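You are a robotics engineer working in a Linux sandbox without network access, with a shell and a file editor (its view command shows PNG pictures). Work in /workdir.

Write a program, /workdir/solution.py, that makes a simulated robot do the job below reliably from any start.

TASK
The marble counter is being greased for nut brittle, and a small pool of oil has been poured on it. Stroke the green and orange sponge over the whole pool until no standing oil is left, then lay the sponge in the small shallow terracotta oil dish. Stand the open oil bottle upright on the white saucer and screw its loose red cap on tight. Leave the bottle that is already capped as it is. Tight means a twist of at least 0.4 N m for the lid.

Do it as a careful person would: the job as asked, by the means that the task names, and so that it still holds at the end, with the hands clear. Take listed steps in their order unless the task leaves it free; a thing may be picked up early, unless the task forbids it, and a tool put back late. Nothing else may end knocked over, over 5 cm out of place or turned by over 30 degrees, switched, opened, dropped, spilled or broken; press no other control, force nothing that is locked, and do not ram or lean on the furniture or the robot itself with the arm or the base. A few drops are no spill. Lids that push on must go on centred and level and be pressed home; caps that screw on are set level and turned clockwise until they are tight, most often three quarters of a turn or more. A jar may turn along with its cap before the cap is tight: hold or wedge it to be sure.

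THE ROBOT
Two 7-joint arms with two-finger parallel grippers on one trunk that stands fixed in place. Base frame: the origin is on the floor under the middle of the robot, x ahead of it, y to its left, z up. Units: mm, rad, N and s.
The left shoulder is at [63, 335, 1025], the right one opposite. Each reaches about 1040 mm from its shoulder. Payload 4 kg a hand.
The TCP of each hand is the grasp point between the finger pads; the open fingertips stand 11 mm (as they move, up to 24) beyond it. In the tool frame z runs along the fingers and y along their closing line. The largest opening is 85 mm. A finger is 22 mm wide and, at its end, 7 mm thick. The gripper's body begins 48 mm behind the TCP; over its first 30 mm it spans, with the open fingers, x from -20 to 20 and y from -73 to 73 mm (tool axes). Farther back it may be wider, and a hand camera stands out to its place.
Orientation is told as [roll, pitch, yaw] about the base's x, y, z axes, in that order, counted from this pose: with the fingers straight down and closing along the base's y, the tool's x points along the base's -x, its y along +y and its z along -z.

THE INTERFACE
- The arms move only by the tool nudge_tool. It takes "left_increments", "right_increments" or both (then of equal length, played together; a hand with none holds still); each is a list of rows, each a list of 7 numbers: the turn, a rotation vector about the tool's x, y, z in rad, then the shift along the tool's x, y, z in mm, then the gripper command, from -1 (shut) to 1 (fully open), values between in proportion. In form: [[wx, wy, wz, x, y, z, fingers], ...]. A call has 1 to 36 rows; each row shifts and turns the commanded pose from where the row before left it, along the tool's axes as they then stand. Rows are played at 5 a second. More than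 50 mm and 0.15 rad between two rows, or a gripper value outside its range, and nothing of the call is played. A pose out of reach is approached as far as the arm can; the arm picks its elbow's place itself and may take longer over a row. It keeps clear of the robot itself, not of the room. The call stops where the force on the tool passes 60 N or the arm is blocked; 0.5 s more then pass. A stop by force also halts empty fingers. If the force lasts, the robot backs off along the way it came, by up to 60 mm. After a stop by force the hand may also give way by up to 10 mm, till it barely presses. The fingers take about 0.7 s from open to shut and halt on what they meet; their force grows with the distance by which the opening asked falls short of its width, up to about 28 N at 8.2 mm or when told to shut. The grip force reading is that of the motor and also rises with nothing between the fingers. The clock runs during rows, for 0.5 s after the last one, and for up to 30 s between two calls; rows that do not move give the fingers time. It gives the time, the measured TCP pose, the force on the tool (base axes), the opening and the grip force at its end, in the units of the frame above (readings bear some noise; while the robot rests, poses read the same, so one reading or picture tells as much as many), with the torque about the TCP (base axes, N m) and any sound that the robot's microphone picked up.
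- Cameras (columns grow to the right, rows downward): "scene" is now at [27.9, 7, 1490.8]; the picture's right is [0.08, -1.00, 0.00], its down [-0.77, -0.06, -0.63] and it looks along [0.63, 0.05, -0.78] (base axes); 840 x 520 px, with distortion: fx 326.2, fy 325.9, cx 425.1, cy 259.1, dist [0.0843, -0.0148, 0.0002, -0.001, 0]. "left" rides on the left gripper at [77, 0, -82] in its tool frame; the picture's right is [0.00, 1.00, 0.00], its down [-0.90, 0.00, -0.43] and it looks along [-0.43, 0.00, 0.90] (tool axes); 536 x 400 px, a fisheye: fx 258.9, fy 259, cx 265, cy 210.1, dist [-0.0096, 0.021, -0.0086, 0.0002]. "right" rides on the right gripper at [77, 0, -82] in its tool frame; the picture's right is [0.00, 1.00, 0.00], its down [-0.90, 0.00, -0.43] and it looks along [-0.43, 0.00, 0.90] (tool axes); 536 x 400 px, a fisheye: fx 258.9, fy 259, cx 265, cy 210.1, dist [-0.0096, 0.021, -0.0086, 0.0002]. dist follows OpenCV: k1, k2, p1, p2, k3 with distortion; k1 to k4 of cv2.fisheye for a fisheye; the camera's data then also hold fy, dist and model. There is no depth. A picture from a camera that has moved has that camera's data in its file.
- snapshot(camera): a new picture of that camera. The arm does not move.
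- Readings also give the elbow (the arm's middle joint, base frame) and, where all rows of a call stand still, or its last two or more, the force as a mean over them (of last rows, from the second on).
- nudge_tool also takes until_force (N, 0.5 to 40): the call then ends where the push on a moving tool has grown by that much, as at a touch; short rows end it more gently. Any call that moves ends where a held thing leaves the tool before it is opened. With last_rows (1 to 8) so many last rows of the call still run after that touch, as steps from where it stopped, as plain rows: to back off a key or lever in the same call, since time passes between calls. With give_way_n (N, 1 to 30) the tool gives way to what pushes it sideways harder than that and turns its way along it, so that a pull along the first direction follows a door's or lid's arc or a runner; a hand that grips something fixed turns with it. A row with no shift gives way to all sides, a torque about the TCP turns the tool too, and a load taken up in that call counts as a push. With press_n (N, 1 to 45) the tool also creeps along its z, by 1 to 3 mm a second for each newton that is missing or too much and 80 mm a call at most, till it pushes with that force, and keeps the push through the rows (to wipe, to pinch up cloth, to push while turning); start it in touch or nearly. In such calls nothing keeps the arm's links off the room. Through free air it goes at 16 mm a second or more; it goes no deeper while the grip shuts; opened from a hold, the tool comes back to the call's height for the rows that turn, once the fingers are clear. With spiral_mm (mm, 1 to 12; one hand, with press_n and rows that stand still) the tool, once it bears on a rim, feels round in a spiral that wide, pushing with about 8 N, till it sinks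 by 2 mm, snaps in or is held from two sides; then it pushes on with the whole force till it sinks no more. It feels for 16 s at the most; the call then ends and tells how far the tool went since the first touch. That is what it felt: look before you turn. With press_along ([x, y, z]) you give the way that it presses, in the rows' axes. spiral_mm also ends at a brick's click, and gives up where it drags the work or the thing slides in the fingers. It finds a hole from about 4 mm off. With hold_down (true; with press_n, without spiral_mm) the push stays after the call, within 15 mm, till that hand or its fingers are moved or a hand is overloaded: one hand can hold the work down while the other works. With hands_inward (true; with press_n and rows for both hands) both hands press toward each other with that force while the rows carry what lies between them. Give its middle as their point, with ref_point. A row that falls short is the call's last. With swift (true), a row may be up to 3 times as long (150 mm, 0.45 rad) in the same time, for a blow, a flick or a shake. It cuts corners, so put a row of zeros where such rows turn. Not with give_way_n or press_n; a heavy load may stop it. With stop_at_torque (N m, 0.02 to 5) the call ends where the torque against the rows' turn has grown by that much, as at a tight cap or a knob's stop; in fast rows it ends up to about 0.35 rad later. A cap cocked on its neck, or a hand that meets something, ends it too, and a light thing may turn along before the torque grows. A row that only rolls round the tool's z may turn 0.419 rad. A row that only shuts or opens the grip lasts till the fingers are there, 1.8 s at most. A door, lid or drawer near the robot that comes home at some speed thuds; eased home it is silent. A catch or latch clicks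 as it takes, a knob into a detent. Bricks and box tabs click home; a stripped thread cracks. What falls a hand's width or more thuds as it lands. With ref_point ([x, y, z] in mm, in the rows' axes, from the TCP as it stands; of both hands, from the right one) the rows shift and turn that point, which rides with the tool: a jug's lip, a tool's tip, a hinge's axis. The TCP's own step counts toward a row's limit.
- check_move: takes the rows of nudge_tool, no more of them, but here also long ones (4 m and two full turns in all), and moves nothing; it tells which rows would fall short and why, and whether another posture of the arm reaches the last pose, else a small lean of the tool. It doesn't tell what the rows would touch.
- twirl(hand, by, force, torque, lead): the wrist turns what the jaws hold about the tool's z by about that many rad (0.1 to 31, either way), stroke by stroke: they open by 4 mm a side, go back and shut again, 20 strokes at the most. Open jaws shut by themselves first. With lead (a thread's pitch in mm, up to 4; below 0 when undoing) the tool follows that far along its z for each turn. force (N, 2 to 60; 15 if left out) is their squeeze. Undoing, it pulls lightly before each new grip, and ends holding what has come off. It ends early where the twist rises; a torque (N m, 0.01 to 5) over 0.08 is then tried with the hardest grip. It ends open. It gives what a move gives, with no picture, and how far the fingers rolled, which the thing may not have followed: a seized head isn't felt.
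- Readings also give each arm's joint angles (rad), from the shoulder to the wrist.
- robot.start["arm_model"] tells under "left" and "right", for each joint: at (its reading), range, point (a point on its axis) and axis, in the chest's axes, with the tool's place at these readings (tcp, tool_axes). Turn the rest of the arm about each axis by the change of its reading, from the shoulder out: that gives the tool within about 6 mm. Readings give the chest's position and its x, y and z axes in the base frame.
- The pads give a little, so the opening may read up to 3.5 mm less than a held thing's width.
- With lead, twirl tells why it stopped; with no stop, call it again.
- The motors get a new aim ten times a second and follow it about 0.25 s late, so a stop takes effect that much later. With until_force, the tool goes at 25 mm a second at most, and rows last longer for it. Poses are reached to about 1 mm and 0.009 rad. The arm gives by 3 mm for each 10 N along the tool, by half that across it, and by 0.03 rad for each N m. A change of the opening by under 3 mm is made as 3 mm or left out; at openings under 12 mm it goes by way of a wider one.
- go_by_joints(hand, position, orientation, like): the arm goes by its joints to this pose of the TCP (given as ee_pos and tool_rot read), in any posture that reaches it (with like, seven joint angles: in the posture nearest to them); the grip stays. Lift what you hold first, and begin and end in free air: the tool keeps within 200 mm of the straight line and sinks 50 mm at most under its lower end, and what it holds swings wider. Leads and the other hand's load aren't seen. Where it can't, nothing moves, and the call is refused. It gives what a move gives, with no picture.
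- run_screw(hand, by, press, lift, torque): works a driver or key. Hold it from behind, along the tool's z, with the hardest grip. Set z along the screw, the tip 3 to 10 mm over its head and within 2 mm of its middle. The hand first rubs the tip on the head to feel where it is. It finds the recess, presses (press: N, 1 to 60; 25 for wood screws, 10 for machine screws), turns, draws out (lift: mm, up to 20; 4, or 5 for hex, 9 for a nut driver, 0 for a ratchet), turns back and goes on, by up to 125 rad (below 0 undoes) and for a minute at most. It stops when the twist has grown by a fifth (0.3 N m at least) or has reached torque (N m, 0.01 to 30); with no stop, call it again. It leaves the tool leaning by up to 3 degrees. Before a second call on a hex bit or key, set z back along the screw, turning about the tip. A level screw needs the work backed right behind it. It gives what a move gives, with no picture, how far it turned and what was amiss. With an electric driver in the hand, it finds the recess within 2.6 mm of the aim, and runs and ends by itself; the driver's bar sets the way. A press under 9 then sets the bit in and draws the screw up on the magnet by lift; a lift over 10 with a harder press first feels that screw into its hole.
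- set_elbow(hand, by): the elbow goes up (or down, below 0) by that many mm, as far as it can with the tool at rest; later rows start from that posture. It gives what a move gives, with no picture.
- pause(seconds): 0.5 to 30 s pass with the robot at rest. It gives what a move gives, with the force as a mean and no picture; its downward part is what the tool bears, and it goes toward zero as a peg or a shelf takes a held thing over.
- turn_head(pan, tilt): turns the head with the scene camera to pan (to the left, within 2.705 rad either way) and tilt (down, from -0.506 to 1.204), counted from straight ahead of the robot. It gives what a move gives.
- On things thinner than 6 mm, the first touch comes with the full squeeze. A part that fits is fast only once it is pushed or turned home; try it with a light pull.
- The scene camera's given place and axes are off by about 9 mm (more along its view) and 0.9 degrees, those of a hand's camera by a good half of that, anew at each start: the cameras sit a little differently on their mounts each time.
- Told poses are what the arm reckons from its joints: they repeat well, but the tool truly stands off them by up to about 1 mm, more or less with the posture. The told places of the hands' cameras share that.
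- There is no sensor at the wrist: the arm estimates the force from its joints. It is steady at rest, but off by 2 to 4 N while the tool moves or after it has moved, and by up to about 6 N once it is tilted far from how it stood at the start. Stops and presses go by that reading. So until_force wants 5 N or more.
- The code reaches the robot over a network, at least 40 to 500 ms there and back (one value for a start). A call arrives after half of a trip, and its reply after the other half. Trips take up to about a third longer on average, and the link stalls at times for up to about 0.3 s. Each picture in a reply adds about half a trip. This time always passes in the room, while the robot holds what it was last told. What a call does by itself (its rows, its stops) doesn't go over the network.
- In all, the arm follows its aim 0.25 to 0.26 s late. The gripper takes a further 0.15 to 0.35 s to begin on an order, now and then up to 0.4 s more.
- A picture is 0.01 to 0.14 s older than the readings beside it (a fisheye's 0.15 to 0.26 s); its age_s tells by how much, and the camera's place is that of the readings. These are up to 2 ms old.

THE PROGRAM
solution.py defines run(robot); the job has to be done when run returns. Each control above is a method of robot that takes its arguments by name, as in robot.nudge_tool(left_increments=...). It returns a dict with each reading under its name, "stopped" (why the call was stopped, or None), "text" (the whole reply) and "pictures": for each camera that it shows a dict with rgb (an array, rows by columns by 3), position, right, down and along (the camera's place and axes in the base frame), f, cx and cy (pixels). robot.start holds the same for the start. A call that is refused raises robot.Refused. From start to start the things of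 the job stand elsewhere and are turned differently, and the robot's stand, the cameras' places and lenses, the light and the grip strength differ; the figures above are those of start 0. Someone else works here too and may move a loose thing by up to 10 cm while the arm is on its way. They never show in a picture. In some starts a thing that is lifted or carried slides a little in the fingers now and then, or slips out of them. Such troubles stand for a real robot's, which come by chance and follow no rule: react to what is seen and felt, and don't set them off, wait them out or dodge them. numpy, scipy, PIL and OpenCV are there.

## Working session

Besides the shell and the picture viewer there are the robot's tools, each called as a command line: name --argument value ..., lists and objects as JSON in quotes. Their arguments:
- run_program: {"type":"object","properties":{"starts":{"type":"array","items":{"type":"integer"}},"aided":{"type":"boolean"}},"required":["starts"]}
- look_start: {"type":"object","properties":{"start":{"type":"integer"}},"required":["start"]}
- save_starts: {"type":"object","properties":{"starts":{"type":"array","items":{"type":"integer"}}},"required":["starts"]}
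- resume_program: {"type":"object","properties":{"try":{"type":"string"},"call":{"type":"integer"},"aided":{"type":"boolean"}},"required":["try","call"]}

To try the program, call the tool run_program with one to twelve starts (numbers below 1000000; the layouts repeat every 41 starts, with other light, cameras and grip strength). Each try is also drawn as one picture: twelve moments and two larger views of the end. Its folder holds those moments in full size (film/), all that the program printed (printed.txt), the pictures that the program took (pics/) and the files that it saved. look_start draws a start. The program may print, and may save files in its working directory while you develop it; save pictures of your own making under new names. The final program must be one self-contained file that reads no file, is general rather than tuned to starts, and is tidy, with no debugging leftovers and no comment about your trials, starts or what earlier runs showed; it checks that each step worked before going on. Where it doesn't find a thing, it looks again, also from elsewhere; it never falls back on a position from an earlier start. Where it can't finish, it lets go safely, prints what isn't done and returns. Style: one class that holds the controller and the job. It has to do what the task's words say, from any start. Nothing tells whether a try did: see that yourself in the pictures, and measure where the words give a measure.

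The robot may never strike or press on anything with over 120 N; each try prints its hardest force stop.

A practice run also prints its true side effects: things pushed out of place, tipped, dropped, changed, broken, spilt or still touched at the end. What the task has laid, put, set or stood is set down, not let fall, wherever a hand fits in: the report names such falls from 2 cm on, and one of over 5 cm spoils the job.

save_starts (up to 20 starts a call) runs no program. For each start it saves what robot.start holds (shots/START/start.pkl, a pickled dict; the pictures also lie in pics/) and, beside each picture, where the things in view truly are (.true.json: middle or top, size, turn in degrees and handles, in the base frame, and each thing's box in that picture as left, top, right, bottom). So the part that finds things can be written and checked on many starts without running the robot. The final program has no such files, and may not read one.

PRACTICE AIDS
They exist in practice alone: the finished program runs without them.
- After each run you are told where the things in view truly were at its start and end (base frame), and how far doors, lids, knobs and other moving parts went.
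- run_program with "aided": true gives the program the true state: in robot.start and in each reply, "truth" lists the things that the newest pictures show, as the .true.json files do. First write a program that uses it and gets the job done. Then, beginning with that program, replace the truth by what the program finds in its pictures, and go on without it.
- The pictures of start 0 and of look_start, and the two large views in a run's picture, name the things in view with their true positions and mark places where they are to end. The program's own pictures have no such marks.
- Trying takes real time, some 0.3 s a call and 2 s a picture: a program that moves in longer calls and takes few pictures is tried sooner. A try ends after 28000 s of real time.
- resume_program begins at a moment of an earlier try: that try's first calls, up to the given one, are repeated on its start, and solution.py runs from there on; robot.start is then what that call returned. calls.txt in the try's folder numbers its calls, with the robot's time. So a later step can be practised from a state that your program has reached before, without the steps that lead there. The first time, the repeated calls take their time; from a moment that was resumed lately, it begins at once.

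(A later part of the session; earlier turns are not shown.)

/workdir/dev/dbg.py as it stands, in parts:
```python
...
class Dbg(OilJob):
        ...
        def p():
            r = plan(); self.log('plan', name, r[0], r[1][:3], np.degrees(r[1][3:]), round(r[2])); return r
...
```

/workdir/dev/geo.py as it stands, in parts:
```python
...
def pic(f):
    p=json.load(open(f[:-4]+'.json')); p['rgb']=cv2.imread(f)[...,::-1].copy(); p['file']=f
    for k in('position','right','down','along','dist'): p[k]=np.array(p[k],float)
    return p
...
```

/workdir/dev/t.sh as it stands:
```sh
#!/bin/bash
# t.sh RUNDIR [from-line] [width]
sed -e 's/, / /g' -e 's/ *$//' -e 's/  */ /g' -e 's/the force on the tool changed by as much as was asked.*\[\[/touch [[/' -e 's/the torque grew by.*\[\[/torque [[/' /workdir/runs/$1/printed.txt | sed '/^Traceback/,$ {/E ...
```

run_program --starts '[2,5,6,11,14,15,16,17,18,19,20,21]' --aided true

```text
start 2: the program ran to its end; ended at 363 s after 179 calls; force stops 0; side effects: none; picture: runs/020_start2/film.png
truly, at the start (base frame, mm): polishing pad middle [540.0, -40.0, 946.0]; board oil dish middle [553.0, 80.0, 941.0], turned -89.0 degrees; oil bottle middle [896.0, 114.0, 1029.0], turned 11.0 degrees; saucer middle [383.0, -45.0, 938.0], turned 118.0 degrees; hob front left knob middle [440.0, 260.0, 950.0], turned to 0.0 degrees (shut 0.0, open 160.0); hob back left knob middle [560.0, 260.0, 950.0], turned to 0.0 degrees (shut 0.0, open 160.0); curtain ring middle [282.0, 85.0, 870.0], slid to 0.0 (shut 0.0, open 80.0); curtain ring middle [282.0, 221.0, 870.0], slid to 0.0 (shut 0.0, open 160.0); curtain ring middle [282.0, 312.0, 870.0], slid to 0.0 (shut 0.0, open 241.0); lid middle [670.0, -50.0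, 938.0], turned -90.0 degrees
truly, at the end (base frame, mm): polishing pad middle [550.0, 78.0, 968.0]; board oil dish middle [553.0, 80.0, 941.0], turned -89.0 degrees; oil bottle middle [385.0, -47.0, 1034.0], turned -36.0 degrees; saucer middle [383.0, -45.0, 938.0], turned 118.0 degrees; hob front left knob middle [440.0, 260.0, 950.0], turned to 0.0 degrees (shut 0.0, open 160.0); lid middle [385.0, -47.0, 1128.0], turned -15.0 degrees; curtain ring middle [282.0, 444.0, 870.0], slid to 0.0 (shut 0.0, open 321.0); curtain ring middle [282.0, 312.0, 870.0], slid to 0.0 (shut 0.0, open 241.0); hob back left knob middle [560.0, 260.0, 950.0], turned to 0.0 degrees (shut 0.0, open 160.0); curtain ring middle [282.0, 548.0, 870.0], slid to 0.0 (shut 0.0, open 401.0); curtain ring middle [282.0, 221.0, 870.0], slid to 0.0 (shut 0.0, open 160.0)
truly, parts that move: hob front left knob turns from 0 (shut) to 160 (open) degrees: 0 at the start, 0 to 0 on the way, 0 at the end; hob back left knob turns from 0 (shut) to 160 (open) degrees: 0 at the start, 0 to 0 on the way, 0 at the end; curtain ring slides from 0 (shut) to 80 (open) mm: 0 at the start, 0 to 0 on the way, 0 at the end; curtain ring slides from 0 (shut) to 160 (open) mm: 0 at the start, 0 to 0 on the way, 0 at the end; curtain ring slides from 0 (shut) to 241 (open) mm: 0 at the start, 0 to 0 on the way, 0 at the end; curtain ring slides from 0 (shut) to 321 (open) mm: 0 at the start, 0 to 0 on the way, 0 at the end; curtain ring slides from 0 (shut) to 401 (open) mm: 0 at the start, 0 to 0 on the way, 0 at the end; hob back right knob turns from 0 (shut) to 160 (open) degrees: 0 at the start, 0 to 0 on the way, 0 at the end

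start 5: the program ran to its end; ended at 373 s after 209 calls; force stops 0; side effects: none; picture: runs/020_start5/film.png
truly, at the start (base frame, mm): polishing pad middle [523.0, -123.0, 946.0]; board oil dish middle [568.0, 2.0, 941.0], turned -99.0 degrees; oil bottle middle [862.0, 49.0, 1029.0], turned -100.0 degrees; saucer middle [348.0, -136.0, 938.0], turned 78.0 degrees; hob front left knob middle [390.0, 160.0, 950.0], turned to 0.0 degrees (shut 0.0, open 160.0); hob back left knob middle [510.0, 160.0, 950.0], turned to 0.0 degrees (shut 0.0, open 160.0); curtain ring middle [232.0, 121.0, 870.0], slid to 0.0 (shut 0.0, open 160.0); lid middle [737.0, 36.0, 1123.0], turned -80.0 degrees; hob back right knob middle [630.0, 160.0, 950.0], turned to 0.0 degrees (shut 0.0, open 160.0); curtain ring middle [232.0, -15.0, 870.0], slid to 0.0 (shut 0.0, open 80.0); lid middle [620.0, -150.0, 938.0], turned -90.0 degrees; vinegar bottle middle [737.0, 36.0, 1029.0], turned -80.0 degrees
truly, at the end (base frame, mm): polishing pad middle [566.0, -1.0, 968.0]; board oil dish middle [568.0, 2.0, 941.0], turned -99.0 degrees; oil bottle middle [350.0, -139.0, 1034.0], turned -177.0 degrees; saucer middle [348.0, -136.0, 938.0], turned 78.0 degrees; lid middle [350.0, -139.0, 1128.0], turned 57.0 degrees; hob front left knob middle [390.0, 160.0, 950.0], turned to 0.0 degrees (shut 0.0, open 160.0); curtain ring middle [232.0, 448.0, 870.0], slid to 0.0 (shut 0.0, open 401.0); curtain ring middle [232.0, 344.0, 870.0], slid to 0.0 (shut 0.0, open 321.0); hob back left knob middle [510.0, 160.0, 950.0], turned to 0.0 degrees (shut 0.0, open 160.0); curtain ring middle [232.0, 567.0, 870.0], slid to 0.0 (shut 0.0, open 481.0); curtain ring middle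 [232.0, 212.0, 870.0], slid to 0.0 (shut 0.0, open 241.0)
truly, parts that move: hob front left knob turns from 0 (shut) to 160 (open) degrees: 0 at the start, 0 to 0 on the way, 0 at the end; hob back left knob turns from 0 (shut) to 160 (open) degrees: 0 at the start, 0 to 0 on the way, 0 at the end; curtain ring slides from 0 (shut) to 160 (open) mm: 0 at the start, 0 to 0 on the way, 0 at the end; hob back right knob turns from 0 (shut) to 160 (open) degrees: 0 at the start, 0 to 0 on the way, 0 at the end; curtain ring slides from 0 (shut) to 80 (open) mm: 0 at the start, 0 to 0 on the way, 0 at the end; curtain ring slides from 0 (shut) to 401 (open) mm: 0 at the start, 0 to 0 on the way, 0 at the end; curtain ring slides from 0 (shut) to 321 (open) mm: 0 at the start, 0 to 0 on the way, 0 at the end; curtain ring slides from 0 (shut) to 481 (open) mm: 0 at the start, 0 to 0 on the way, 0 at the end

start 6: the program ran to its end; ended at 330 s after 183 calls; force stops 0; side effects: none; picture: runs/020_start6/film.png
truly, at the start (base frame, mm): polishing pad middle [619.0, -45.0, 946.0]; board oil dish middle [581.0, 136.0, 941.0], turned 65.0 degrees; oil bottle middle [743.0, 110.0, 1029.0], turned -5.0 degrees; saucer middle [415.0, -45.0, 938.0], turned -90.0 degrees; hob front left knob middle [490.0, 260.0, 950.0], turned to 0.0 degrees (shut 0.0, open 160.0); curtain ring middle [332.0, 221.0, 870.0], slid to 0.0 (shut 0.0, open 160.0); curtain ring middle [332.0, 312.0, 870.0], slid to 0.0 (shut 0.0, open 241.0); curtain ring middle [332.0, 85.0, 870.0], slid to 0.0 (shut 0.0, open 80.0); hob back left knob middle [610.0, 260.0, 950.0], turned to 0.0 degrees (shut 0.0, open 160.0)
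truly, at the end (base frame, mm): polishing pad middle [580.0, 135.0, 968.0]; board oil dish middle [581.0, 136.0, 941.0], turned 65.0 degrees; oil bottle middle [414.0, -48.0, 1034.0], turned -1.0 degrees; saucer middle [415.0, -45.0, 938.0], turned -90.0 degrees; hob front left knob middle [490.0, 260.0, 950.0], turned to 0.0 degrees (shut 0.0, open 160.0); curtain ring middle [332.0, 444.0, 870.0], slid to 0.0 (shut 0.0, open 321.0); lid middle [414.0, -48.0, 1128.0], turned -41.0 degrees; curtain ring middle [332.0, 312.0, 870.0], slid to 0.0 (shut 0.0, open 241.0); curtain ring middle [332.0, 548.0, 870.0], slid to 0.0 (shut 0.0, open 401.0); curtain ring middle [332.0, 221.0, 870.0], slid to 0.0 (shut 0.0, open 160.0); hob back left knob middle [610.0, 260.0, 950.0], turned to 0.0 degrees (shut 0.0, open 160.0)
truly, parts that move: hob front left knob turns from 0 (shut) to 160 (open) degrees: 0 at the start, 0 to 0 on the way, 0 at the end; curtain ring slides from 0 (shut) to 160 (open) mm: 0 at the start, 0 to 0 on the way, 0 at the end; curtain ring slides from 0 (shut) to 241 (open) mm: 0 at the start, 0 to 0 on the way, 0 at the end; curtain ring slides from 0 (shut) to 80 (open) mm: 0 at the start, 0 to 0 on the way, 0 at the end; hob back left knob turns from 0 (shut) to 160 (open) degrees: 0 at the start, 0 to 0 on the way, 0 at the end; curtain ring slides from 0 (shut) to 321 (open) mm: 0 at the start, 0 to 0 on the way, 0 at the end; curtain ring slides from 0 (shut) to 401 (open) mm: 0 at the start, 0 to 0 on the way, 0 at the end; hob back right knob turns from 0 (shut) to 160 (open) degrees: 0 at the start, 0 to 0 on the way, 0 at the end

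start 11: the program ran to its end; ended at 327 s after 167 calls; force stops 0; side effects: none; picture: runs/020_start11/film.png
truly, at the start (base frame, mm): polishing pad middle [477.0, -8.0, 946.0]; board oil dish middle [480.0, 111.0, 941.0], turned 19.0 degrees; oil bottle middle [685.0, -20.0, 1029.0], turned -26.0 degrees; saucer middle [315.0, -95.0, 938.0], turned -90.0 degrees; hob front left knob middle [390.0, 210.0, 950.0], turned to 0.0 degrees (shut 0.0, open 160.0); hob back left knob middle [510.0, 210.0, 950.0], turned to 0.0 degrees (shut 0.0, open 160.0); curtain ring middle [232.0, 171.0, 870.0], slid to 0.0 (shut 0.0, open 160.0); curtain ring middle [232.0, 262.0, 870.0], slid to 0.0 (shut 0.0, open 241.0); curtain ring middle [232.0, 35.0, 870.0], slid to 0.0 (shut 0.0, open 80.0); hob back right knob middle [630.0, 210.0, 950.0], turned to 0.0 degrees (shut 0.0, open 160.0); lid middle [737.0, 86.0, 1123.0], turned -80.0 degrees; lid middle [620.0, -100.0, 938.0], turned -90.0 degrees
truly, at the end (base frame, mm): polishing pad middle [478.0, 107.0, 968.0]; board oil dish middle [480.0, 111.0, 941.0], turned 19.0 degrees; oil bottle middle [315.0, -94.0, 1034.0], turned -25.0 degrees; saucer middle [315.0, -95.0, 938.0], turned -90.0 degrees; lid middle [315.0, -94.0, 1129.0], turned 105.0 degrees; hob front left knob middle [390.0, 210.0, 950.0], turned to 0.0 degrees (shut 0.0, open 160.0); curtain ring middle [232.0, 394.0, 870.0], slid to 0.0 (shut 0.0, open 321.0); hob back left knob middle [510.0, 210.0, 950.0], turned to 0.0 degrees (shut 0.0, open 160.0); curtain ring middle [232.0, 498.0, 870.0], slid to 0.0 (shut 0.0, open 401.0); curtain ring middle [232.0, 262.0, 870.0], slid to 0.0 (shut 0.0, open 241.0); curtain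 ring middle [232.0, 171.0, 870.0], slid to 0.0 (shut 0.0, open 160.0)
truly, parts that move: hob front left knob turns from 0 (shut) to 160 (open) degrees: 0 at the start, 0 to 0 on the way, 0 at the end; hob back left knob turns from 0 (shut) to 160 (open) degrees: 0 at the start, 0 to 0 on the way, 0 at the end; curtain ring slides from 0 (shut) to 160 (open) mm: 0 at the start, 0 to 0 on the way, 0 at the end; curtain ring slides from 0 (shut) to 241 (open) mm: 0 at the start, 0 to 0 on the way, 0 at the end; curtain ring slides from 0 (shut) to 80 (open) mm: 0 at the start, 0 to 0 on the way, 0 at the end; hob back right knob turns from 0 (shut) to 160 (open) degrees: 0 at the start, 0 to 0 on the way, 0 at the end; curtain ring slides from 0 (shut) to 321 (open) mm: 0 at the start, 0 to 0 on the way, 0 at the end; curtain ring slides from 0 (shut) to 401 (open) mm: 0 at the start, 0 to 0 on the way, 0 at the end

start 14: the program ran to its end; ended at 424 s after 183 calls; force stops 0; side effects: wax pad is still touched; picture: runs/020_start14/film.png
truly, at the start (base frame, mm): polishing pad middle [516.0, -130.0, 946.0]; board oil dish middle [586.0, 54.0, 941.0], turned 48.0 degrees; oil bottle middle [746.0, -76.0, 1029.0], turned 138.0 degrees; saucer middle [346.0, -106.0, 938.0], turned 17.0 degrees; hob front left knob middle [440.0, 210.0, 950.0], turned to 0.0 degrees (shut 0.0, open 160.0); hob back left knob middle [560.0, 210.0, 950.0], turned to 0.0 degrees (shut 0.0, open 160.0); curtain ring middle [282.0, 171.0, 870.0], slid to 0.0 (shut 0.0, open 160.0); curtain ring middle [282.0, 35.0, 870.0], slid to 0.0 (shut 0.0, open 80.0); curtain ring middle [282.0, 262.0, 870.0], slid to 0.0 (shut 0.0, open 241.0); hob back right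 knob middle [680.0, 210.0, 950.0], turned to 0.0 degrees (shut 0.0, open 160.0)
truly, at the end (base frame, mm): polishing pad middle [398.0, -32.0, 1001.0]; board oil dish middle [586.0, 54.0, 941.0], turned 48.0 degrees; oil bottle middle [746.0, -76.0, 1029.0], turned 138.0 degrees; saucer middle [346.0, -106.0, 938.0], turned 17.0 degrees; curtain ring middle [282.0, 35.0, 870.0], slid to 0.0 (shut 0.0, open 80.0); hob front left knob middle [440.0, 210.0, 950.0], turned to 0.0 degrees (shut 0.0, open 160.0); curtain ring middle [282.0, 171.0, 870.0], slid to 0.0 (shut 0.0, open 160.0); lid middle [670.0, -100.0, 938.0], turned -90.0 degrees; hob back left knob middle [560.0, 210.0, 950.0], turned to 0.0 degrees (shut 0.0, open 160.0); curtain ring middle [282.0, 262.0, 870.0], slid to 0.0 (shut 0.0, open 241.0); hob back right knob middle [680.0, 210.0, 950.0], turned to 0.0 degrees (shut 0.0, open 160.0); vinegar bottle middle [787.0, 86.0, 1029.0], turned -80.0 degrees
truly, parts that move: hob front left knob turns from 0 (shut) to 160 (open) degrees: 0 at the start, 0 to 0 on the way, 0 at the end; hob back left knob turns from 0 (shut) to 160 (open) degrees: 0 at the start, 0 to 0 on the way, 0 at the end; curtain ring slides from 0 (shut) to 160 (open) mm: 0 at the start, 0 to 0 on the way, 0 at the end; curtain ring slides from 0 (shut) to 80 (open) mm: 0 at the start, 0 to 0 on the way, 0 at the end; curtain ring slides from 0 (shut) to 241 (open) mm: 0 at the start, 0 to 0 on the way, 0 at the end; hob back right knob turns from 0 (shut) to 160 (open) degrees: 0 at the start, 0 to 0 on the way, 0 at the end; curtain ring slides from 0 (shut) to 321 (open) mm: 0 at the start, 0 to 0 on the way, 0 at the end; curtain ring slides from 0 (shut) to 401 (open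) mm: 0 at the start, 0 to 0 on the way, 0 at the end

start 15: the program ran to its end; ended at 357 s after 192 calls; force stops 0; side effects: none; picture: runs/020_start15/film.png
truly, at the start (base frame, mm): polishing pad middle [490.0, -140.0, 946.0]; board oil dish middle [545.0, -6.0, 941.0], turned 151.0 degrees; oil bottle middle [880.0, 56.0, 1029.0], turned -42.0 degrees; saucer middle [342.0, -141.0, 938.0], turned 107.0 degrees; hob front left knob middle [390.0, 160.0, 950.0], turned to 0.0 degrees (shut 0.0, open 160.0); hob back left knob middle [510.0, 160.0, 950.0], turned to 0.0 degrees (shut 0.0, open 160.0); curtain ring middle [232.0, 121.0, 870.0], slid to 0.0 (shut 0.0, open 160.0); curtain ring middle [232.0, 212.0, 870.0], slid to 0.0 (shut 0.0, open 241.0); hob back right knob middle [630.0, 160.0, 950.0], turned to 0.0 degrees (shut 0.0, open 160.0); lid middle [620.0, -150.0, 938.0], turned -90.0 degrees; curtain ring middle [232.0, -15.0, 870.0], slid to 0.0 (shut 0.0, open 80.0); lid middle [737.0, 36.0, 1123.0], turned -80.0 degrees; curtain ring middle [232.0, 344.0, 870.0], slid to 0.0 (shut 0.0, open 321.0)
truly, at the end (base frame, mm): polishing pad middle [544.0, -9.0, 968.0]; board oil dish middle [545.0, -6.0, 941.0], turned 151.0 degrees; oil bottle middle [343.0, -142.0, 1034.0], turned -122.0 degrees; saucer middle [342.0, -141.0, 938.0], turned 107.0 degrees; lid middle [343.0, -142.0, 1129.0], turned 103.0 degrees; hob front left knob middle [390.0, 160.0, 950.0], turned to 0.0 degrees (shut 0.0, open 160.0); curtain ring middle [232.0, 448.0, 870.0], slid to 0.0 (shut 0.0, open 401.0); curtain ring middle [232.0, 344.0, 870.0], slid to 0.0 (shut 0.0, open 321.0); hob back left knob middle [510.0, 160.0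, 950.0], turned to 0.0 degrees (shut 0.0, open 160.0); curtain ring middle [232.0, 567.0, 870.0], slid to 0.0 (shut 0.0, open 481.0); curtain ring middle [232.0, 212.0, 870.0], slid to 0.0 (shut 0.0, open 241.0)
truly, parts that move: hob front left knob turns from 0 (shut) to 160 (open) degrees: 0 at the start, 0 to 0 on the way, 0 at the end; hob back left knob turns from 0 (shut) to 160 (open) degrees: 0 at the start, 0 to 0 on the way, 0 at the end; curtain ring slides from 0 (shut) to 160 (open) mm: 0 at the start, 0 to 0 on the way, 0 at the end; curtain ring slides from 0 (shut) to 241 (open) mm: 0 at the start, 0 to 0 on the way, 0 at the end; hob back right knob turns from 0 (shut) to 160 (open) degrees: 0 at the start, 0 to 0 on the way, 0 at the end; curtain ring slides from 0 (shut) to 80 (open) mm: 0 at the start, 0 to 0 on the way, 0 at the end; curtain ring slides from 0 (shut) to 321 (open) mm: 0 at the start, 0 to 0 on the way, 0 at the end; curtain ring slides from 0 (shut) to 401 (open) mm: 0 at the start, 0 to 0 on the way, 0 at the end

start 16: the program ran to its end; ended at 319 s after 181 calls; force stops 0; side effects: none; picture: runs/020_start16/film.png
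truly, at the start (base frame, mm): polishing pad middle [563.0, -93.0, 946.0]; board oil dish middle [564.0, 55.0, 941.0], turned -78.0 degrees; oil bottle middle [696.0, -9.0, 1029.0], turned 75.0 degrees; saucer middle [365.0, -95.0, 938.0], turned -90.0 degrees; hob front left knob middle [440.0, 210.0, 950.0], turned to 0.0 degrees (shut 0.0, open 160.0); hob back left knob middle [560.0, 210.0, 950.0], turned to 0.0 degrees (shut 0.0, open 160.0); curtain ring middle [282.0, 171.0, 870.0], slid to 0.0 (shut 0.0, open 160.0); curtain ring middle [282.0, 35.0, 870.0], slid to 0.0 (shut 0.0, open 80.0); curtain ring middle [282.0, 262.0, 870.0], slid to 0.0 (shut 0.0, open 241.0); hob back right knob middle [680.0, 210.0, 950.0], turned to 0.0 degrees (shut 0.0, open 160.0); lid middle [670.0, -100.0, 938.0], turned -90.0 degrees; lid middle [787.0, 86.0, 1123.0], turned -80.0 degrees
truly, at the end (base frame, mm): polishing pad middle [565.0, 51.0, 968.0]; board oil dish middle [564.0, 55.0, 941.0], turned -78.0 degrees; oil bottle middle [366.0, -97.0, 1034.0], turned 75.0 degrees; saucer middle [365.0, -95.0, 938.0], turned -90.0 degrees; lid middle [366.0, -97.0, 1128.0], turned -21.0 degrees; hob front left knob middle [440.0, 210.0, 950.0], turned to 0.0 degrees (shut 0.0, open 160.0); curtain ring middle [282.0, 394.0, 870.0], slid to 0.0 (shut 0.0, open 321.0); curtain ring middle [282.0, 498.0, 870.0], slid to 0.0 (shut 0.0, open 401.0); curtain ring middle [282.0, 262.0, 870.0], slid to 0.0 (shut 0.0, open 241.0); hob back left knob middle [560.0, 210.0, 950.0], turned to 0.0 degrees (shut 0.0, open 160.0); curtain ring middle [282.0, 617.0, 870.0], slid to 0.0 (shut 0.0, open 481.0); curtain ring middle [282.0, 171.0, 870.0], slid to 0.0 (shut 0.0, open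 160.0)
truly, parts that move: hob front left knob turns from 0 (shut) to 160 (open) degrees: 0 at the start, 0 to 0 on the way, 0 at the end; hob back left knob turns from 0 (shut) to 160 (open) degrees: 0 at the start, 0 to 0 on the way, 0 at the end; curtain ring slides from 0 (shut) to 160 (open) mm: 0 at the start, 0 to 0 on the way, 0 at the end; curtain ring slides from 0 (shut) to 80 (open) mm: 0 at the start, 0 to 0 on the way, 0 at the end; curtain ring slides from 0 (shut) to 241 (open) mm: 0 at the start, 0 to 0 on the way, 0 at the end; hob back right knob turns from 0 (shut) to 160 (open) degrees: 0 at the start, 0 to 0 on the way, 0 at the end; curtain ring slides from 0 (shut) to 321 (open) mm: 0 at the start, 0 to 0 on the way, 0 at the end; curtain ring slides from 0 (shut) to 401 (open) mm: 0 at the start, 0 to 0 on the way, 0 at the end

start 17: the program ran to its end; ended at 313 s after 175 calls; force stops 0; side effects: none; picture: runs/020_start17/film.png
truly, at the start (base frame, mm): polishing pad middle [625.0, -125.0, 946.0]; board oil dish middle [669.0, 49.0, 941.0], turned 7.0 degrees; oil bottle middle [811.0, -111.0, 1029.0], turned 170.0 degrees; saucer middle [478.0, -110.0, 938.0], turned 171.0 degrees; hob front left knob middle [490.0, 210.0, 950.0], turned to 0.0 degrees (shut 0.0, open 160.0); curtain ring middle [332.0, 35.0, 870.0], slid to 0.0 (shut 0.0, open 80.0); curtain ring middle [332.0, 171.0, 870.0], slid to 0.0 (shut 0.0, open 160.0); hob back left knob middle [610.0, 210.0, 950.0], turned to 0.0 degrees (shut 0.0, open 160.0); curtain ring middle [332.0, 262.0, 870.0], slid to 0.0 (shut 0.0, open 241.0)
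truly, at the end (base frame, mm): polishing pad middle [669.0, 47.0, 968.0]; board oil dish middle [669.0, 49.0, 941.0], turned 7.0 degrees; oil bottle middle [479.0, -108.0, 1034.0], turned -178.0 degrees; saucer middle [478.0, -110.0, 938.0], turned 171.0 degrees; lid middle [479.0, -108.0, 1128.0], turned 96.0 degrees; curtain ring middle [332.0, 394.0, 870.0], slid to 0.0 (shut 0.0, open 321.0); hob front left knob middle [490.0, 210.0, 950.0], turned to 0.0 degrees (shut 0.0, open 160.0); curtain ring middle [332.0, 498.0, 870.0], slid to 0.0 (shut 0.0, open 401.0); curtain ring middle [332.0, 262.0, 870.0], slid to 0.0 (shut 0.0, open 241.0); curtain ring middle [332.0, 617.0, 870.0], slid to 0.0 (shut 0.0, open 481.0); curtain ring middle [332.0, 171.0, 870.0], slid to 0.0 (shut 0.0, open 160.0); hob back left knob middle [610.0, 210.0, 950.0], turned to 0.0 degrees (shut 0.0, open 160.0)
truly, parts that move: hob front left knob turns from 0 (shut) to 160 (open) degrees: 0 at the start, 0 to 0 on the way, 0 at the end; curtain ring slides from 0 (shut) to 80 (open) mm: 0 at the start, 0 to 0 on the way, 0 at the end; curtain ring slides from 0 (shut) to 160 (open) mm: 0 at the start, 0 to 0 on the way, 0 at the end; hob back left knob turns from 0 (shut) to 160 (open) degrees: 0 at the start, 0 to 0 on the way, 0 at the end; curtain ring slides from 0 (shut) to 241 (open) mm: 0 at the start, 0 to 0 on the way, 0 at the end; curtain ring slides from 0 (shut) to 321 (open) mm: 0 at the start, 0 to 0 on the way, 0 at the end; curtain ring slides from 0 (shut) to 401 (open) mm: 0 at the start, 0 to 0 on the way, 0 at the end; curtain ring slides from 0 (shut) to 481 (open) mm: 0 at the start, 0 to 0 on the way, 0 at the end

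start 18: the program ran to its end; ended at 408 s after 187 calls; force stops 0; side effects: none; picture: runs/020_start18/film.png
truly, at the start (base frame, mm): polishing pad middle [463.0, -70.0, 946.0]; board oil dish middle [551.0, 95.0, 941.0], turned -3.0 degrees; oil bottle middle [876.0, 123.0, 1029.0], turned 145.0 degrees; saucer middle [315.0, -95.0, 938.0], turned -90.0 degrees; hob front left knob middle [390.0, 210.0, 950.0], turned to 0.0 degrees (shut 0.0, open 160.0); hob back left knob middle [510.0, 210.0, 950.0], turned to 0.0 degrees (shut 0.0, open 160.0); curtain ring middle [232.0, 171.0, 870.0], slid to 0.0 (shut 0.0, open 160.0); lid middle [620.0, -100.0, 938.0], turned -90.0 degrees; curtain ring middle [232.0, 35.0, 870.0], slid to 0.0 (shut 0.0, open 80.0); lid middle [737.0, 86.0, 1123.0], turned -80.0 degrees; hob back right knob middle [630.0, 210.0, 950.0], turned to 0.0 degrees (shut 0.0, open 160.0); curtain ring middle [232.0, 262.0, 870.0], slid to 0.0 (shut 0.0, open 241.0)
truly, at the end (base frame, mm): polishing pad middle [549.0, 90.0, 968.0]; board oil dish middle [551.0, 95.0, 941.0], turned -3.0 degrees; oil bottle middle [316.0, -96.0, 1034.0], turned 64.0 degrees; saucer middle [315.0, -95.0, 938.0], turned -90.0 degrees; lid middle [316.0, -96.0, 1129.0], turned 79.0 degrees; hob front left knob middle [390.0, 210.0, 950.0], turned to 0.0 degrees (shut 0.0, open 160.0); curtain ring middle [232.0, 394.0, 870.0], slid to 0.0 (shut 0.0, open 321.0); hob back left knob middle [510.0, 210.0, 950.0], turned to 0.0 degrees (shut 0.0, open 160.0); curtain ring middle [232.0, 498.0, 870.0], slid to 0.0 (shut 0.0, open 401.0); curtain ring middle [232.0, 262.0, 870.0], slid to 0.0 (shut 0.0, open 241.0); curtain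 ring middle [232.0, 617.0, 870.0], slid to 0.0 (shut 0.0, open 481.0); curtain ring middle [232.0, 171.0, 870.0], slid to 0.0 (shut 0.0, open 160.0)
truly, parts that move: hob front left knob turns from 0 (shut) to 160 (open) degrees: 0 at the start, 0 to 0 on the way, 0 at the end; hob back left knob turns from 0 (shut) to 160 (open) degrees: 0 at the start, 0 to 0 on the way, 0 at the end; curtain ring slides from 0 (shut) to 160 (open) mm: 0 at the start, 0 to 0 on the way, 0 at the end; curtain ring slides from 0 (shut) to 80 (open) mm: 0 at the start, 0 to 0 on the way, 0 at the end; hob back right knob turns from 0 (shut) to 160 (open) degrees: 0 at the start, 0 to 0 on the way, 0 at the end; curtain ring slides from 0 (shut) to 241 (open) mm: 0 at the start, 0 to 0 on the way, 0 at the end; curtain ring slides from 0 (shut) to 321 (open) mm: 0 at the start, 0 to 0 on the way, 0 at the end; curtain ring slides from 0 (shut) to 401 (open) mm: 0 at the start, 0 to 0 on the way, 0 at the end

start 19: the program ran to its end; ended at 159 s after 86 calls; force stops 0; side effects: none; picture: runs/020_start19/film.png
truly, at the start (base frame, mm): polishing pad middle [515.0, -100.0, 946.0]; board oil dish middle [660.0, 10.0, 941.0], turned -156.0 degrees; oil bottle middle [934.0, 64.0, 1029.0], turned -24.0 degrees; saucer middle [365.0, -145.0, 938.0], turned -90.0 degrees; hob front left knob middle [440.0, 160.0, 950.0], turned to 0.0 degrees (shut 0.0, open 160.0); hob back left knob middle [560.0, 160.0, 950.0], turned to 0.0 degrees (shut 0.0, open 160.0); curtain ring middle [282.0, 121.0, 870.0], slid to 0.0 (shut 0.0, open 160.0); curtain ring middle [282.0, 212.0, 870.0], slid to 0.0 (shut 0.0, open 241.0); curtain ring middle [282.0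, 344.0, 870.0], slid to 0.0 (shut 0.0, open 321.0); lid middle [670.0, -150.0, 938.0], turned -90.0 degrees; hob back right knob middle [680.0, 160.0, 950.0], turned to 0.0 degrees (shut 0.0, open 160.0)
truly, at the end (base frame, mm): polishing pad middle [515.0, -100.0, 946.0]; board oil dish middle [660.0, 10.0, 941.0], turned -156.0 degrees; oil bottle middle [934.0, 64.0, 1029.0], turned -24.0 degrees; saucer middle [365.0, -145.0, 938.0], turned -90.0 degrees; curtain ring middle [282.0, 448.0, 870.0], slid to 0.0 (shut 0.0, open 401.0); curtain ring middle [282.0, 344.0, 870.0], slid to 0.0 (shut 0.0, open 321.0); hob front left knob middle [440.0, 160.0, 950.0], turned to 0.0 degrees (shut 0.0, open 160.0); curtain ring middle [282.0, 567.0, 870.0], slid to 0.0 (shut 0.0, open 481.0); curtain ring middle [282.0, 212.0, 870.0], slid to 0.0 (shut 0.0, open 241.0); hob back left knob middle [560.0, 160.0, 950.0], turned to 0.0 degrees (shut 0.0, open 160.0)
truly, parts that move: hob front left knob turns from 0 (shut) to 160 (open) degrees: 0 at the start, 0 to 0 on the way, 0 at the end; hob back left knob turns from 0 (shut) to 160 (open) degrees: 0 at the start, 0 to 0 on the way, 0 at the end; curtain ring slides from 0 (shut) to 160 (open) mm: 0 at the start, 0 to 0 on the way, 0 at the end; curtain ring slides from 0 (shut) to 241 (open) mm: 0 at the start, 0 to 0 on the way, 0 at the end; curtain ring slides from 0 (shut) to 321 (open) mm: 0 at the start, 0 to 0 on the way, 0 at the end; hob back right knob turns from 0 (shut) to 160 (open) degrees: 0 at the start, 0 to 0 on the way, 0 at the end; curtain ring slides from 0 (shut) to 401 (open) mm: 0 at the start, 0 to 0 on the way, 0 at the end; curtain ring slides from 0 (shut) to 481 (open) mm: 0 at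 the start, 0 to 0 on the way, 0 at the end

start 20: the program ran to its end; ended at 412 s after 215 calls; force stops 0; side effects: none; picture: runs/020_start20/film.png
truly, at the start (base frame, mm): polishing pad middle [516.0, -76.0, 946.0]; board oil dish middle [607.0, 65.0, 941.0], turned 37.0 degrees; oil bottle middle [743.0, 29.0, 1029.0], turned -54.0 degrees; saucer middle [383.0, -51.0, 938.0], turned -2.0 degrees; hob front left knob middle [440.0, 260.0, 950.0], turned to 0.0 degrees (shut 0.0, open 160.0); hob back left knob middle [560.0, 260.0, 950.0], turned to 0.0 degrees (shut 0.0, open 160.0); curtain ring middle [282.0, 85.0, 870.0], slid to 0.0 (shut 0.0, open 80.0); curtain ring middle [282.0, 221.0, 870.0], slid to 0.0 (shut 0.0, open 160.0); curtain ring middle [282.0, 312.0, 870.0], slid to 0.0 (shut 0.0, open 241.0); lid middle [670.0, -50.0, 938.0], turned -90.0 degrees
truly, at the end (base frame, mm): polishing pad middle [605.0, 64.0, 968.0]; board oil dish middle [607.0, 65.0, 941.0], turned 37.0 degrees; oil bottle middle [383.0, -51.0, 1034.0], turned -55.0 degrees; saucer middle [383.0, -51.0, 938.0], turned -2.0 degrees; hob front left knob middle [440.0, 260.0, 950.0], turned to 0.0 degrees (shut 0.0, open 160.0); lid middle [383.0, -51.0, 1129.0], turned -15.0 degrees; curtain ring middle [282.0, 444.0, 870.0], slid to 0.0 (shut 0.0, open 321.0); curtain ring middle [282.0, 312.0, 870.0], slid to 0.0 (shut 0.0, open 241.0); hob back left knob middle [560.0, 260.0, 950.0], turned to 0.0 degrees (shut 0.0, open 160.0); curtain ring middle [282.0, 548.0, 870.0], slid to 0.0 (shut 0.0, open 401.0); curtain ring middle [282.0, 221.0, 870.0], slid to 0.0 (shut 0.0, open 160.0)
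truly, parts that move: hob front left knob turns from 0 (shut) to 160 (open) degrees: 0 at the start, 0 to 0 on the way, 0 at the end; hob back left knob turns from 0 (shut) to 160 (open) degrees: 0 at the start, 0 to 0 on the way, 0 at the end; curtain ring slides from 0 (shut) to 80 (open) mm: 0 at the start, 0 to 0 on the way, 0 at the end; curtain ring slides from 0 (shut) to 160 (open) mm: 0 at the start, 0 to 0 on the way, 0 at the end; curtain ring slides from 0 (shut) to 241 (open) mm: 0 at the start, 0 to 0 on the way, 0 at the end; curtain ring slides from 0 (shut) to 321 (open) mm: 0 at the start, 0 to 0 on the way, 0 at the end; curtain ring slides from 0 (shut) to 401 (open) mm: 0 at the start, 0 to 0 on the way, 0 at the end; hob back right knob turns from 0 (shut) to 160 (open) degrees: 0 at the start, 0 to 0 on the way, 0 at the end

start 21: the program ran to its end; ended at 306 s after 170 calls; force stops 0; side effects: none; picture: runs/020_start21/film.png
truly, at the start (base frame, mm): polishing pad middle [508.0, -29.0, 946.0]; board oil dish middle [581.0, 145.0, 941.0], turned 90.0 degrees; oil bottle middle [665.0, 27.0, 1029.0], turned -45.0 degrees; saucer middle [365.0, -45.0, 938.0], turned -90.0 degrees; hob front left knob middle [440.0, 260.0, 950.0], turned to 0.0 degrees (shut 0.0, open 160.0); hob back left knob middle [560.0, 260.0, 950.0], turned to 0.0 degrees (shut 0.0, open 160.0); curtain ring middle [282.0, 85.0, 870.0], slid to 0.0 (shut 0.0, open 80.0); curtain ring middle [282.0, 221.0, 870.0], slid to 0.0 (shut 0.0, open 160.0); curtain ring middle [282.0, 312.0, 870.0], slid to 0.0 (shut 0.0, open 241.0); lid middle [670.0, -50.0, 938.0], turned -90.0 degrees
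truly, at the end (base frame, mm): polishing pad middle [580.0, 139.0, 967.0]; board oil dish middle [581.0, 145.0, 941.0], turned 90.0 degrees; oil bottle middle [366.0, -46.0, 1034.0], turned -46.0 degrees; saucer middle [365.0, -45.0, 938.0], turned -90.0 degrees; hob front left knob middle [440.0, 260.0, 950.0], turned to 0.0 degrees (shut 0.0, open 160.0); lid middle [366.0, -46.0, 1129.0], turned -17.0 degrees; curtain ring middle [282.0, 444.0, 870.0], slid to 0.0 (shut 0.0, open 321.0); curtain ring middle [282.0, 312.0, 870.0], slid to 0.0 (shut 0.0, open 241.0); hob back left knob middle [560.0, 260.0, 950.0], turned to 0.0 degrees (shut 0.0, open 160.0); curtain ring middle [282.0, 548.0, 870.0], slid to 0.0 (shut 0.0, open 401.0); curtain ring middle [282.0, 221.0, 870.0], slid to 0.0 (shut 0.0, open 160.0)
truly, parts that move: hob front left knob turns from 0 (shut) to 160 (open) degrees: 0 at the start, 0 to 0 on the way, 0 at the end; hob back left knob turns from 0 (shut) to 160 (open) degrees: 0 at the start, 0 to 0 on the way, 0 at the end; curtain ring slides from 0 (shut) to 80 (open) mm: 0 at the start, 0 to 0 on the way, 0 at the end; curtain ring slides from 0 (shut) to 160 (open) mm: 0 at the start, 0 to 0 on the way, 0 at the end; curtain ring slides from 0 (shut) to 241 (open) mm: 0 at the start, 0 to 0 on the way, 0 at the end; curtain ring slides from 0 (shut) to 321 (open) mm: 0 at the start, 0 to 0 on the way, 0 at the end; curtain ring slides from 0 (shut) to 401 (open) mm: 0 at the start, 0 to 0 on the way, 0 at the end; hob back right knob turns from 0 (shut) to 160 (open) degrees: 0 at the start, 0 to 0 on the way, 0 at the end
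```

```bash
cd /workdir; for s in 2 5 6 11 14 15 16 17 18 19 20 21; do echo "== $s"; dev/t.sh 020_start$s 1 170 | grep "While\|job is\|Not done\|Abort\|Error\|SEARCH\|SOUND\|ARM\|TRUTH\|oil cells [1-9]" | head -12 | cut -c1-150; done
```

```text
== 2
[139 t277] ARM left [ 384.9 -46.5 1150. ] [-98.4 17.9] err [0.1 0.2 9.3] elbow [25.7 27.7 -2.3] [0.426 0.335 -0.412 1.196 -0.113 1.443 0.916]
[141 t283] ARM left [ 380. -52.4 1143.1] [-0.1 5.6] err [-2.5 -4.6 -5.5] elbow [7.9 8.5 1.6] [0.869 0.408 -0.084 1.037 0.11 1.634 -0.934]
The job is done.
== 5
The job is done.
== 6
The job is done.
== 11
[69 t132] TRUTH polishing pad [478.0 108.0 964.0] -> [478.0 107.0 968.0] tilt None held [None None]
The job is done.
== 14
[58 t114] oil cells 66
[64 t133] oil cells 74
[71 t154] oil cells 58
[77 t174] oil cells 56
While wiping up the pool: oil is still standing.
[110 t238] oil cells 58
[117 t259] oil cells 82
[123 t278] oil cells 84
[130 t299] oil cells 54
While wiping up the pool: oil is still standing.
[164 t364] oil cells 56
[170 t384] oil cells 54
== 15
[86 t157] ARM left [ 834.6 53.5 1183.4] [-17.7 57.1] err [491.3 194.6 21.4] elbow [-16.8 -62.4 -11.1] [0.621 0.663 0.579 0.995 -0.592 0.593 0.3]
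While standing the bottle on the saucer: the left hand was stopped: stopped in row 5 (left hand): the held thing left the tool; the commanded pose is 
The job is done.
== 16
The job is done.
== 17
The job is done.
== 18
[13 t28] SEARCH bottle
[85 t180] TRUTH polishing pad [549.0 91.0 964.0] -> [549.0 90.0 968.0] tilt None held [None None]
The job is done.
== 19
[13 t24] SEARCH bottle
While finding the things: the bottle is nowhere to be seen.
KeyError: 'capped bottle'
== 20
[59 t110] oil cells 76
[65 t128] oil cells 59
[71 t146] oil cells 64
[77 t164] oil cells 56
While wiping up the pool: oil is still standing.
[89 t186] ARM left [ 521.7 -57.7 1057.7] [-107.8 10.2] err [-0.3 0.2 -6.2] elbow [ 36.5 41. -11. ] [0.428 0.745 -0.489 0.806 0.166 1.569 1.1]
[109 t224] oil cells 4
The job is done.
== 21
The job is done.
```

```bash
cd /workdir; echo ==14; dev/t.sh 020_start14 1 150 | head -60; echo ==19; dev/t.sh 020_start19 1 150 | head -30
```

```text
==14
[5 t11] find pool ['s'] [406.3 59.8] err None score [0.93]
[5 t11] find sponge ['s'] [ 525.8 -130.6 2. ] err [ 9.8 -0.6] score [3.8]
[5 t11] find dish ['s'] [589.1 52.7] err [ 3.1 -1.3] score [1.04]
[5 t11] find saucer ['s'] [ 355.3 -109.1] err [ 9.3 -3.1] score [1.17]
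[5 t11] find cap ['s'] [680.1 -98.2] err None score [0.85]
[13 t25] find bottle ['l' 'r'] [750.3 -78.2] err [ 4.3 -2.2] score [0.68 0.92]
[13 t25] find capped bottle ['l' 'r'] [791.4 85.6] err [ 4.4 -0.4] score [0.95 0.81]
[13 t25] find mortar ['l' 'r'] [878.8 -67.1] err [ 3.8 -2.1] score [1.13 0.96]
[25 t46] calib left True [ 1.9 5.3 -3.7 0.4 -0.7 -0.1]
[38 t71] calib right True [-2.4 1.4 -3. 0.1 -0.3 -3.7]
[39 t76] find pool 8 [397.8 61.1] err None score [0.94 0.97 0.96 0.98 0.93 0.95 0.96 0.75]
[39 t76] find sponge 8 [ 516.7 -129.1 2. ] err [0.7 0.9] score [4.05]
[39 t76] find dish 8 [585.1 54.3] err [-0.9 0.3] score [1.14 0.94 1.16 0.74 1.13 1.09 1.16 0.45]
[39 t76] find saucer 8 [ 348.5 -106.4] err [ 2.5 -0.4] score [0.62 1.27 1.22 0.24 0.37 0.93 1.19 0.19]
[39 t76] find cap 8 [670.8 -98.4] err [0.8 1.6] score [0.85 0.9 0.89 0.0 0.86 0.26 0.0 0.0]
[39 t76] find bottle ['l' 'r'] [746.9 -76.1] err [ 0.9 -0.1] score [0.81 0.99]
[39 t76] find capped bottle ['l' 'r'] [786. 88.] err [-1. 2.] score [0.95 0.81]
[39 t76] find mortar ['l' 'r'] [875.7 -64.5] err [0.7 0.5] score [1.2 0.97]
[39 t76] head [-2. 4. -4.1 -0.3 0.3 1.2] pestle [ 899. -151.4 -1.3]
[39 t76] plan sponge left [ 515.9 -127.4 962.8] [-64.4 10. ] 226
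[43 t84] find sponge ['l'] [ 516.4 -129.9 2. ] err [0.4 0.1] score [4.74]
[46 t87] find sponge ['l'] [ 516. -129.9 2. ] err [0. 0.1] score [5.17]
[49 t92] grip left 44.0 -> 46.0 F 7.0 [ 515.6 -128.3 965.8]
[50 t93] INHAND sponge [-1.5 0. 23.5 0. ] at [517.0 -131.0 958.0]
[58 t114] oil cells 66
[64 t133] oil cells 74
[71 t154] oil cells 58
[77 t174] oil cells 56
While wiping up the pool: oil is still standing.
[86 t189] INHAND sponge [-0.9 0.2 19.4 0. ] at [517.0 -130.0 946.0]
[88 t192] put_down sponge True [ 0.2 -0.2 -2.7] [0.0 -1.7 6.9]
[91 t202] plan sponge left [ 515.1 -125.3 962.8] [-64.7 10. ] 226
[95 t209] find sponge ['l'] [ 517. -129.6 2. ] err [0. 0.4] score [4.48]
[98 t212] find sponge ['l'] [ 517.1 -129.7 2. ] err [0.1 0.3] score [4.62]
[101 t216] grip left 44.0 -> 46.0 F 6.2 [ 516.8 -128.8 966. ]
[102 t218] INHAND sponge [-2.1 0. 23.3 0. ] at [517.0 -130.0 958.0]
[110 t238] oil cells 58
[117 t259] oil cells 82
[123 t278] oil cells 84
[130 t299] oil cells 54
While wiping up the pool: oil is still standing.
[138 t313] INHAND sponge [-1.7 -0.2 20.5 0. ] at [517.0 -131.0 947.0]
[141 t317] INHAND sponge [-1.2 -0. 17.9 0. ] at [517.0 -131.0 946.0]
[141 t317] put_down sponge True [-0.8 -0.4 -2.2] [0.7 0.0 6.6]
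[144 t327] plan sponge left [ 516. -127.1 962.8] [-64.2 10. ] 226
[148 t334] find sponge ['l'] [ 516.2 -130.3 2. ] err [ 0.2 -0.3] score [4.62]
[151 t337] find sponge ['l'] [ 516. -130.2 2. ] err [ 0. -0.2] score [5.12]
[154 t341] grip left 44.0 -> 46.0 F 6.6 [ 516. -128.2 965.8]
[155 t343] INHAND sponge [-1.9 0.7 23.8 0. ] at [516.0 -131.0 957.0]
[164 t364] oil cells 56
[170 t384] oil cells 54
[177 t405] oil cells 20
[183 t424] oil cells 22
While wiping up the pool: oil is still standing.
 if self.troubles > 2 or self.state['time'] > 350: raise Abort('troubles')
<run_path>.Abort: troubles
==19
[5 t11] find pool ['s'] [401.7 14.2] err None score [0.97]
[5 t11] find sponge ['s'] [521.9 -99.9 0.5] err [6.9 0.1] score [5.89]
[5 t11] find dish ['s'] [668. 9.9] err [ 8. -0.1] score [0.91]
[5 t11] find saucer ['s'] [ 367.3 -146.1] err [ 2.3 -1.1] score [1.2]
[5 t11] find cap ['s'] [ 682.3 -150.9] err [12.3 -0.9] score [0.86]
[13 t24] find bottle ['l' 'r'] None err None score [0.53 0.5]
[13 t24] find capped bottle ['l' 'r'] [785.1 36.4] err [-1.9 0.4] score [0.98 0.87]
[13 t24] find mortar ['l' 'r'] [ 874. -117.8] err [-1. -2.8] score [0.94 1.02]
[13 t24] SEARCH bottle
[15 t26] find bottle ['s'] None err None score [0.36]
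[19 t34] find bottle ['l'] None err None score [0.34]
[23 t41] find bottle ['r'] None err None score [0.36]
[23 t41] find bottle ['l' 'r'] None err None score [0.0 0.36]
[27 t49] find bottle ['l'] None err None score [0.51]
[27 t49] find bottle ['r' 'l'] None err None score [0.0 0.51]
[31 t57] find bottle ['r'] None err None score [0.5]
[31 t57] find bottle ['l' 'r'] None err None score [0.51 0.45]
[35 t64] find bottle ['l'] None err None score [0.46]
[35 t64] find bottle ['r' 'l'] None err None score [0.4 0.38]
[39 t70] find bottle ['r'] None err None score [0.38]
[39 t70] find bottle ['l' 'r'] None err None score [0.46 0.16]
[43 t80] parked left [-27.8 76.9 -12. ] [0.677 -0.295 0.885 1.422 -0.084 1.74 1.056]
[43 t80] find bottle ['l'] None err None score [0.36]
[43 t80] find bottle ['r' 'l'] None err None score [0.0 0.36]
[47 t91] find bottle ['r'] None err None score [0.46]
[47 t91] find bottle ['l' 'r'] None err None score [0.51 0.42]
While finding the things: the bottle is nowhere to be seen.
[47 t91] parked left [-26.8 75.8 -12.1] [0.677 -0.293 0.885 1.422 -0.082 1.74 1.056]
[52 t96] find pool ['s'] [401.7 14.4] err None score [0.95]
[52 t96] find sponge ['s'] [ 521.9 -100.1 0.5] err [ 6.9 -0.1] score [6.33]
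```

```bash
cd /workdir; echo ==15; dev/t.sh 020_start15 1 170 | awk '/plan bottle/{f=1} f' | head -26; echo ==19; dev/t.sh 020_start19 1 150 | tail -n +31 | head -20; grep -A14 Traceback runs/020_start19/printed.txt | tail -8; cd dev; python3 - <<'E'
from geo import *
ps=[]
for s,cam in((14,'left'),(20,'left')):
    fs=sorted(glob.glob(f'/workdir/runs/020_start{s}/pics/*_{cam}.png')); P=[pic(f) for f in fs]
    print(s,[(p['file'][-12:-9],p['position'].round().tolist()) for p in P[6:18]])
E
```

```text
==15
[73 t132] plan bottle left [ 879.8 57. 1112. ] [-10. 57.] 139
[78 t147] find bottle ['l'] [879.6 55.9] err [-0.4 -0.1] score [1.02]
[81 t150] find bottle ['l'] [880. 55.4] err [ 0. -0.6] score [1.03]
[84 t154] grip left 0.0 -> 26.4 F 28.1 [ 879.6 55.1 1111.3]
[85 t155] INHAND bottle [-85.4 0.6 56.5 0. ] at [881.0 55.0 1029.0]
[86 t157] INHAND bottle [-111. -11. 112.8 0. ] at [871.0 54.0 1029.0]
[86 t157] stopped: row 5 (left hand): the held thing left the tool; the commanded pose is now the measured one [[-1.0 -1.0 -0.5]]
[86 t157] ARM left [ 834.6 53.5 1183.4] [-17.7 57.1] err [491.3 194.6 21.4] elbow [-16.8 -62.4 -11.1] [0.621 0.663 0.579 0.995 -0.592 0.593 0.3]
While standing the bottle on the saucer: the left hand was stopped: stopped in row 5 (left hand): the held thing left the tool; the commanded pose is now the measured one
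[89 t166] plan bottle left [ 834.6 53.5 1112. ] [-65. 78.] 145
[93 t176] find bottle ['l'] [869.7 55.2] err [-1.3 1.2] score [0.95]
[94 t178] plan bottle left [ 869.7 55.2 1112. ] [-10. 54.] 138
[98 t187] find bottle ['l'] [870.6 54.2] err [-0.4 0.2] score [1.04]
[101 t190] find bottle ['l'] [870.6 54. ] err [-0.4 0. ] score [1.06]
[104 t194] grip left 0.0 -> 26.4 F 29.0 [ 870.8 53.4 1111.7]
[105 t195] INHAND bottle [-66.6 -0.1 48.1 0. ] at [871.0 54.0 1048.0]
[111 t211] find saucer ['r'] [ 341.9 -142. ] err [-0.1 -1. ] score [0.67]
[115 t218] put_down bottle True [ 0.1 -0.4 -0.2] [-1.5 -1.1 6.0]
[119 t224] find bottle ['l'] [ 341.9 -140.9] err [-0.1 1.1] score [1.09]
[123 t231] find cap on bottle ['s'] None err None score [0.07]
[123 t231] plan bottle left [ 341.9 -140.9 1001. ] [-100. 80.] 115
[128 t242] find bottle ['r'] [ 341.9 -140.3] err [-0.1 1.7] score [0.95]
[131 t245] find bottle ['r'] [ 341.7 -140.3] err [-0.3 1.7] score [0.97]
[134 t249] grip left 0 -> 66.3 F 28.8 [ 342. -140.3 1001.2]
[134 t249] plan cap right [ 620.2 -148.1 956. ] [0. 0.] 182
[138 t256] find cap ['r'] [ 618. -149.3] err [-2. 0.7] score [0.91]
==19
[52 t96] find dish ['s'] [669.1 10. ] err [9.1 0. ] score [0.9]
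[52 t96] find saucer ['s'] [ 367.2 -146.3] err [ 2.2 -1.3] score [1.2]
[52 t96] find cap ['s'] [ 682. -151.] err [12. -1.] score [0.86]
[60 t110] find bottle ['l' 'r'] [933.6 64.5] err [-0.4 0.5] score [0.78 0.61]
[60 t110] find capped bottle ['l' 'r'] [782.9 38.9] err [-4.1 2.9] score [0.69 0.91]
[60 t110] find mortar ['l' 'r'] [ 873.7 -117.3] err [-1.3 -2.3] score [0.9 1.07]
[72 t130] calib left True [ 0.5 -1.8 3.2 0. 0.1 -3.5]
[85 t154] calib right True [ 1.9 -0.5 4.4 0.2 -0.1 -2.3]
[86 t158] find pool 8 [397.9 10. ] err None score [0.91 0.17 0.29 0.95 0.76 0.95 0.94 0.21]
[86 t158] find sponge 8 [ 514.5 -101.7 0.5] err [-0.5 -1.7] score [4.09]
[86 t158] find dish 8 [657.6 9.3] err [-2.4 -0.7] score [1.12 1.03 0.97 0.47 1.06 1.14 1.05 0.14]
[86 t158] find saucer 8 [ 367.4 -146.8] err [ 2.4 -1.8] score [0.11 1.21 1.14 0.0 0.47 0.48 0.99 0.12]
[86 t158] find cap 8 [ 669.9 -148.9] err [-0.1 1.1] score [0.86 0.9 0.9 0.0 0.86 0.0 0.0 0.88]
[86 t158] find bottle ['l' 'r'] [932.9 63.3] err [-1.1 -0.7] score [0.77 0.56]
[86 t158] find capped bottle ['l' 'r'] [783.9 36.7] err [-3.1 0.7] score [0.72 0.87]
[86 t158] find mortar ['l' 'r'] [ 876. -118.2] err [ 1. -3.2] score [0.89 1.03]
KeyError: 'capped bottle'
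  File "solution.py", line 1152, in attempt
    action(*arguments)
    ~~~~~~^^^^^^^^^^^^
  File "solution.py", line 695, in survey
    self.align_head(scene, rough)
    ~~~~~~~~~~~~~~~^^^^^^^^^^^^^^
  File "solution.py", line 1244, in align_head
    super().align_head(*a); self.log('head', self.mount['scene'], 'pestle', self.at.get('pestle'))
14 [('055', [534.0, -167.0, 1155.0]), ('058', [538.0, -177.0, 1101.0]), ('065', [542.0, -184.0, 1074.0]), ('073', [398.0, 26.0, 1118.0]), ('081', [398.0, 26.0, 1118.0]), ('090', [398.0, 26.0, 1118.0]), ('098', [398.0, 25.0, 1118.0]), ('100', [398.0, 25.0, 1118.0]), ('105', [543.0, -182.0, 1079.0]), ('119', [534.0, -165.0, 1156.0]), ('122', [540.0, -176.0, 1101.0]), ('129', [543.0, -184.0, 1074.0])]
20 [('056', [505.0, -116.0, 1154.0]), ('059', [500.0, -127.0, 1101.0]), ('066', [497.0, -134.0, 1074.0]), ('074', [403.0, 77.0, 1118.0]), ('082', [404.0, 76.0, 1118.0]), ('090', [403.0, 76.0, 1118.0]), ('098', [403.0, 76.0, 1118.0]), ('100', [403.0, 76.0, 1118.0]), ('105', [499.0, -134.0, 1079.0]), ('118', [505.0, -115.0, 1155.0]), ('121', [499.0, -128.0, 1100.0]), ('128', [498.0, -135.0, 1074.0])]
```

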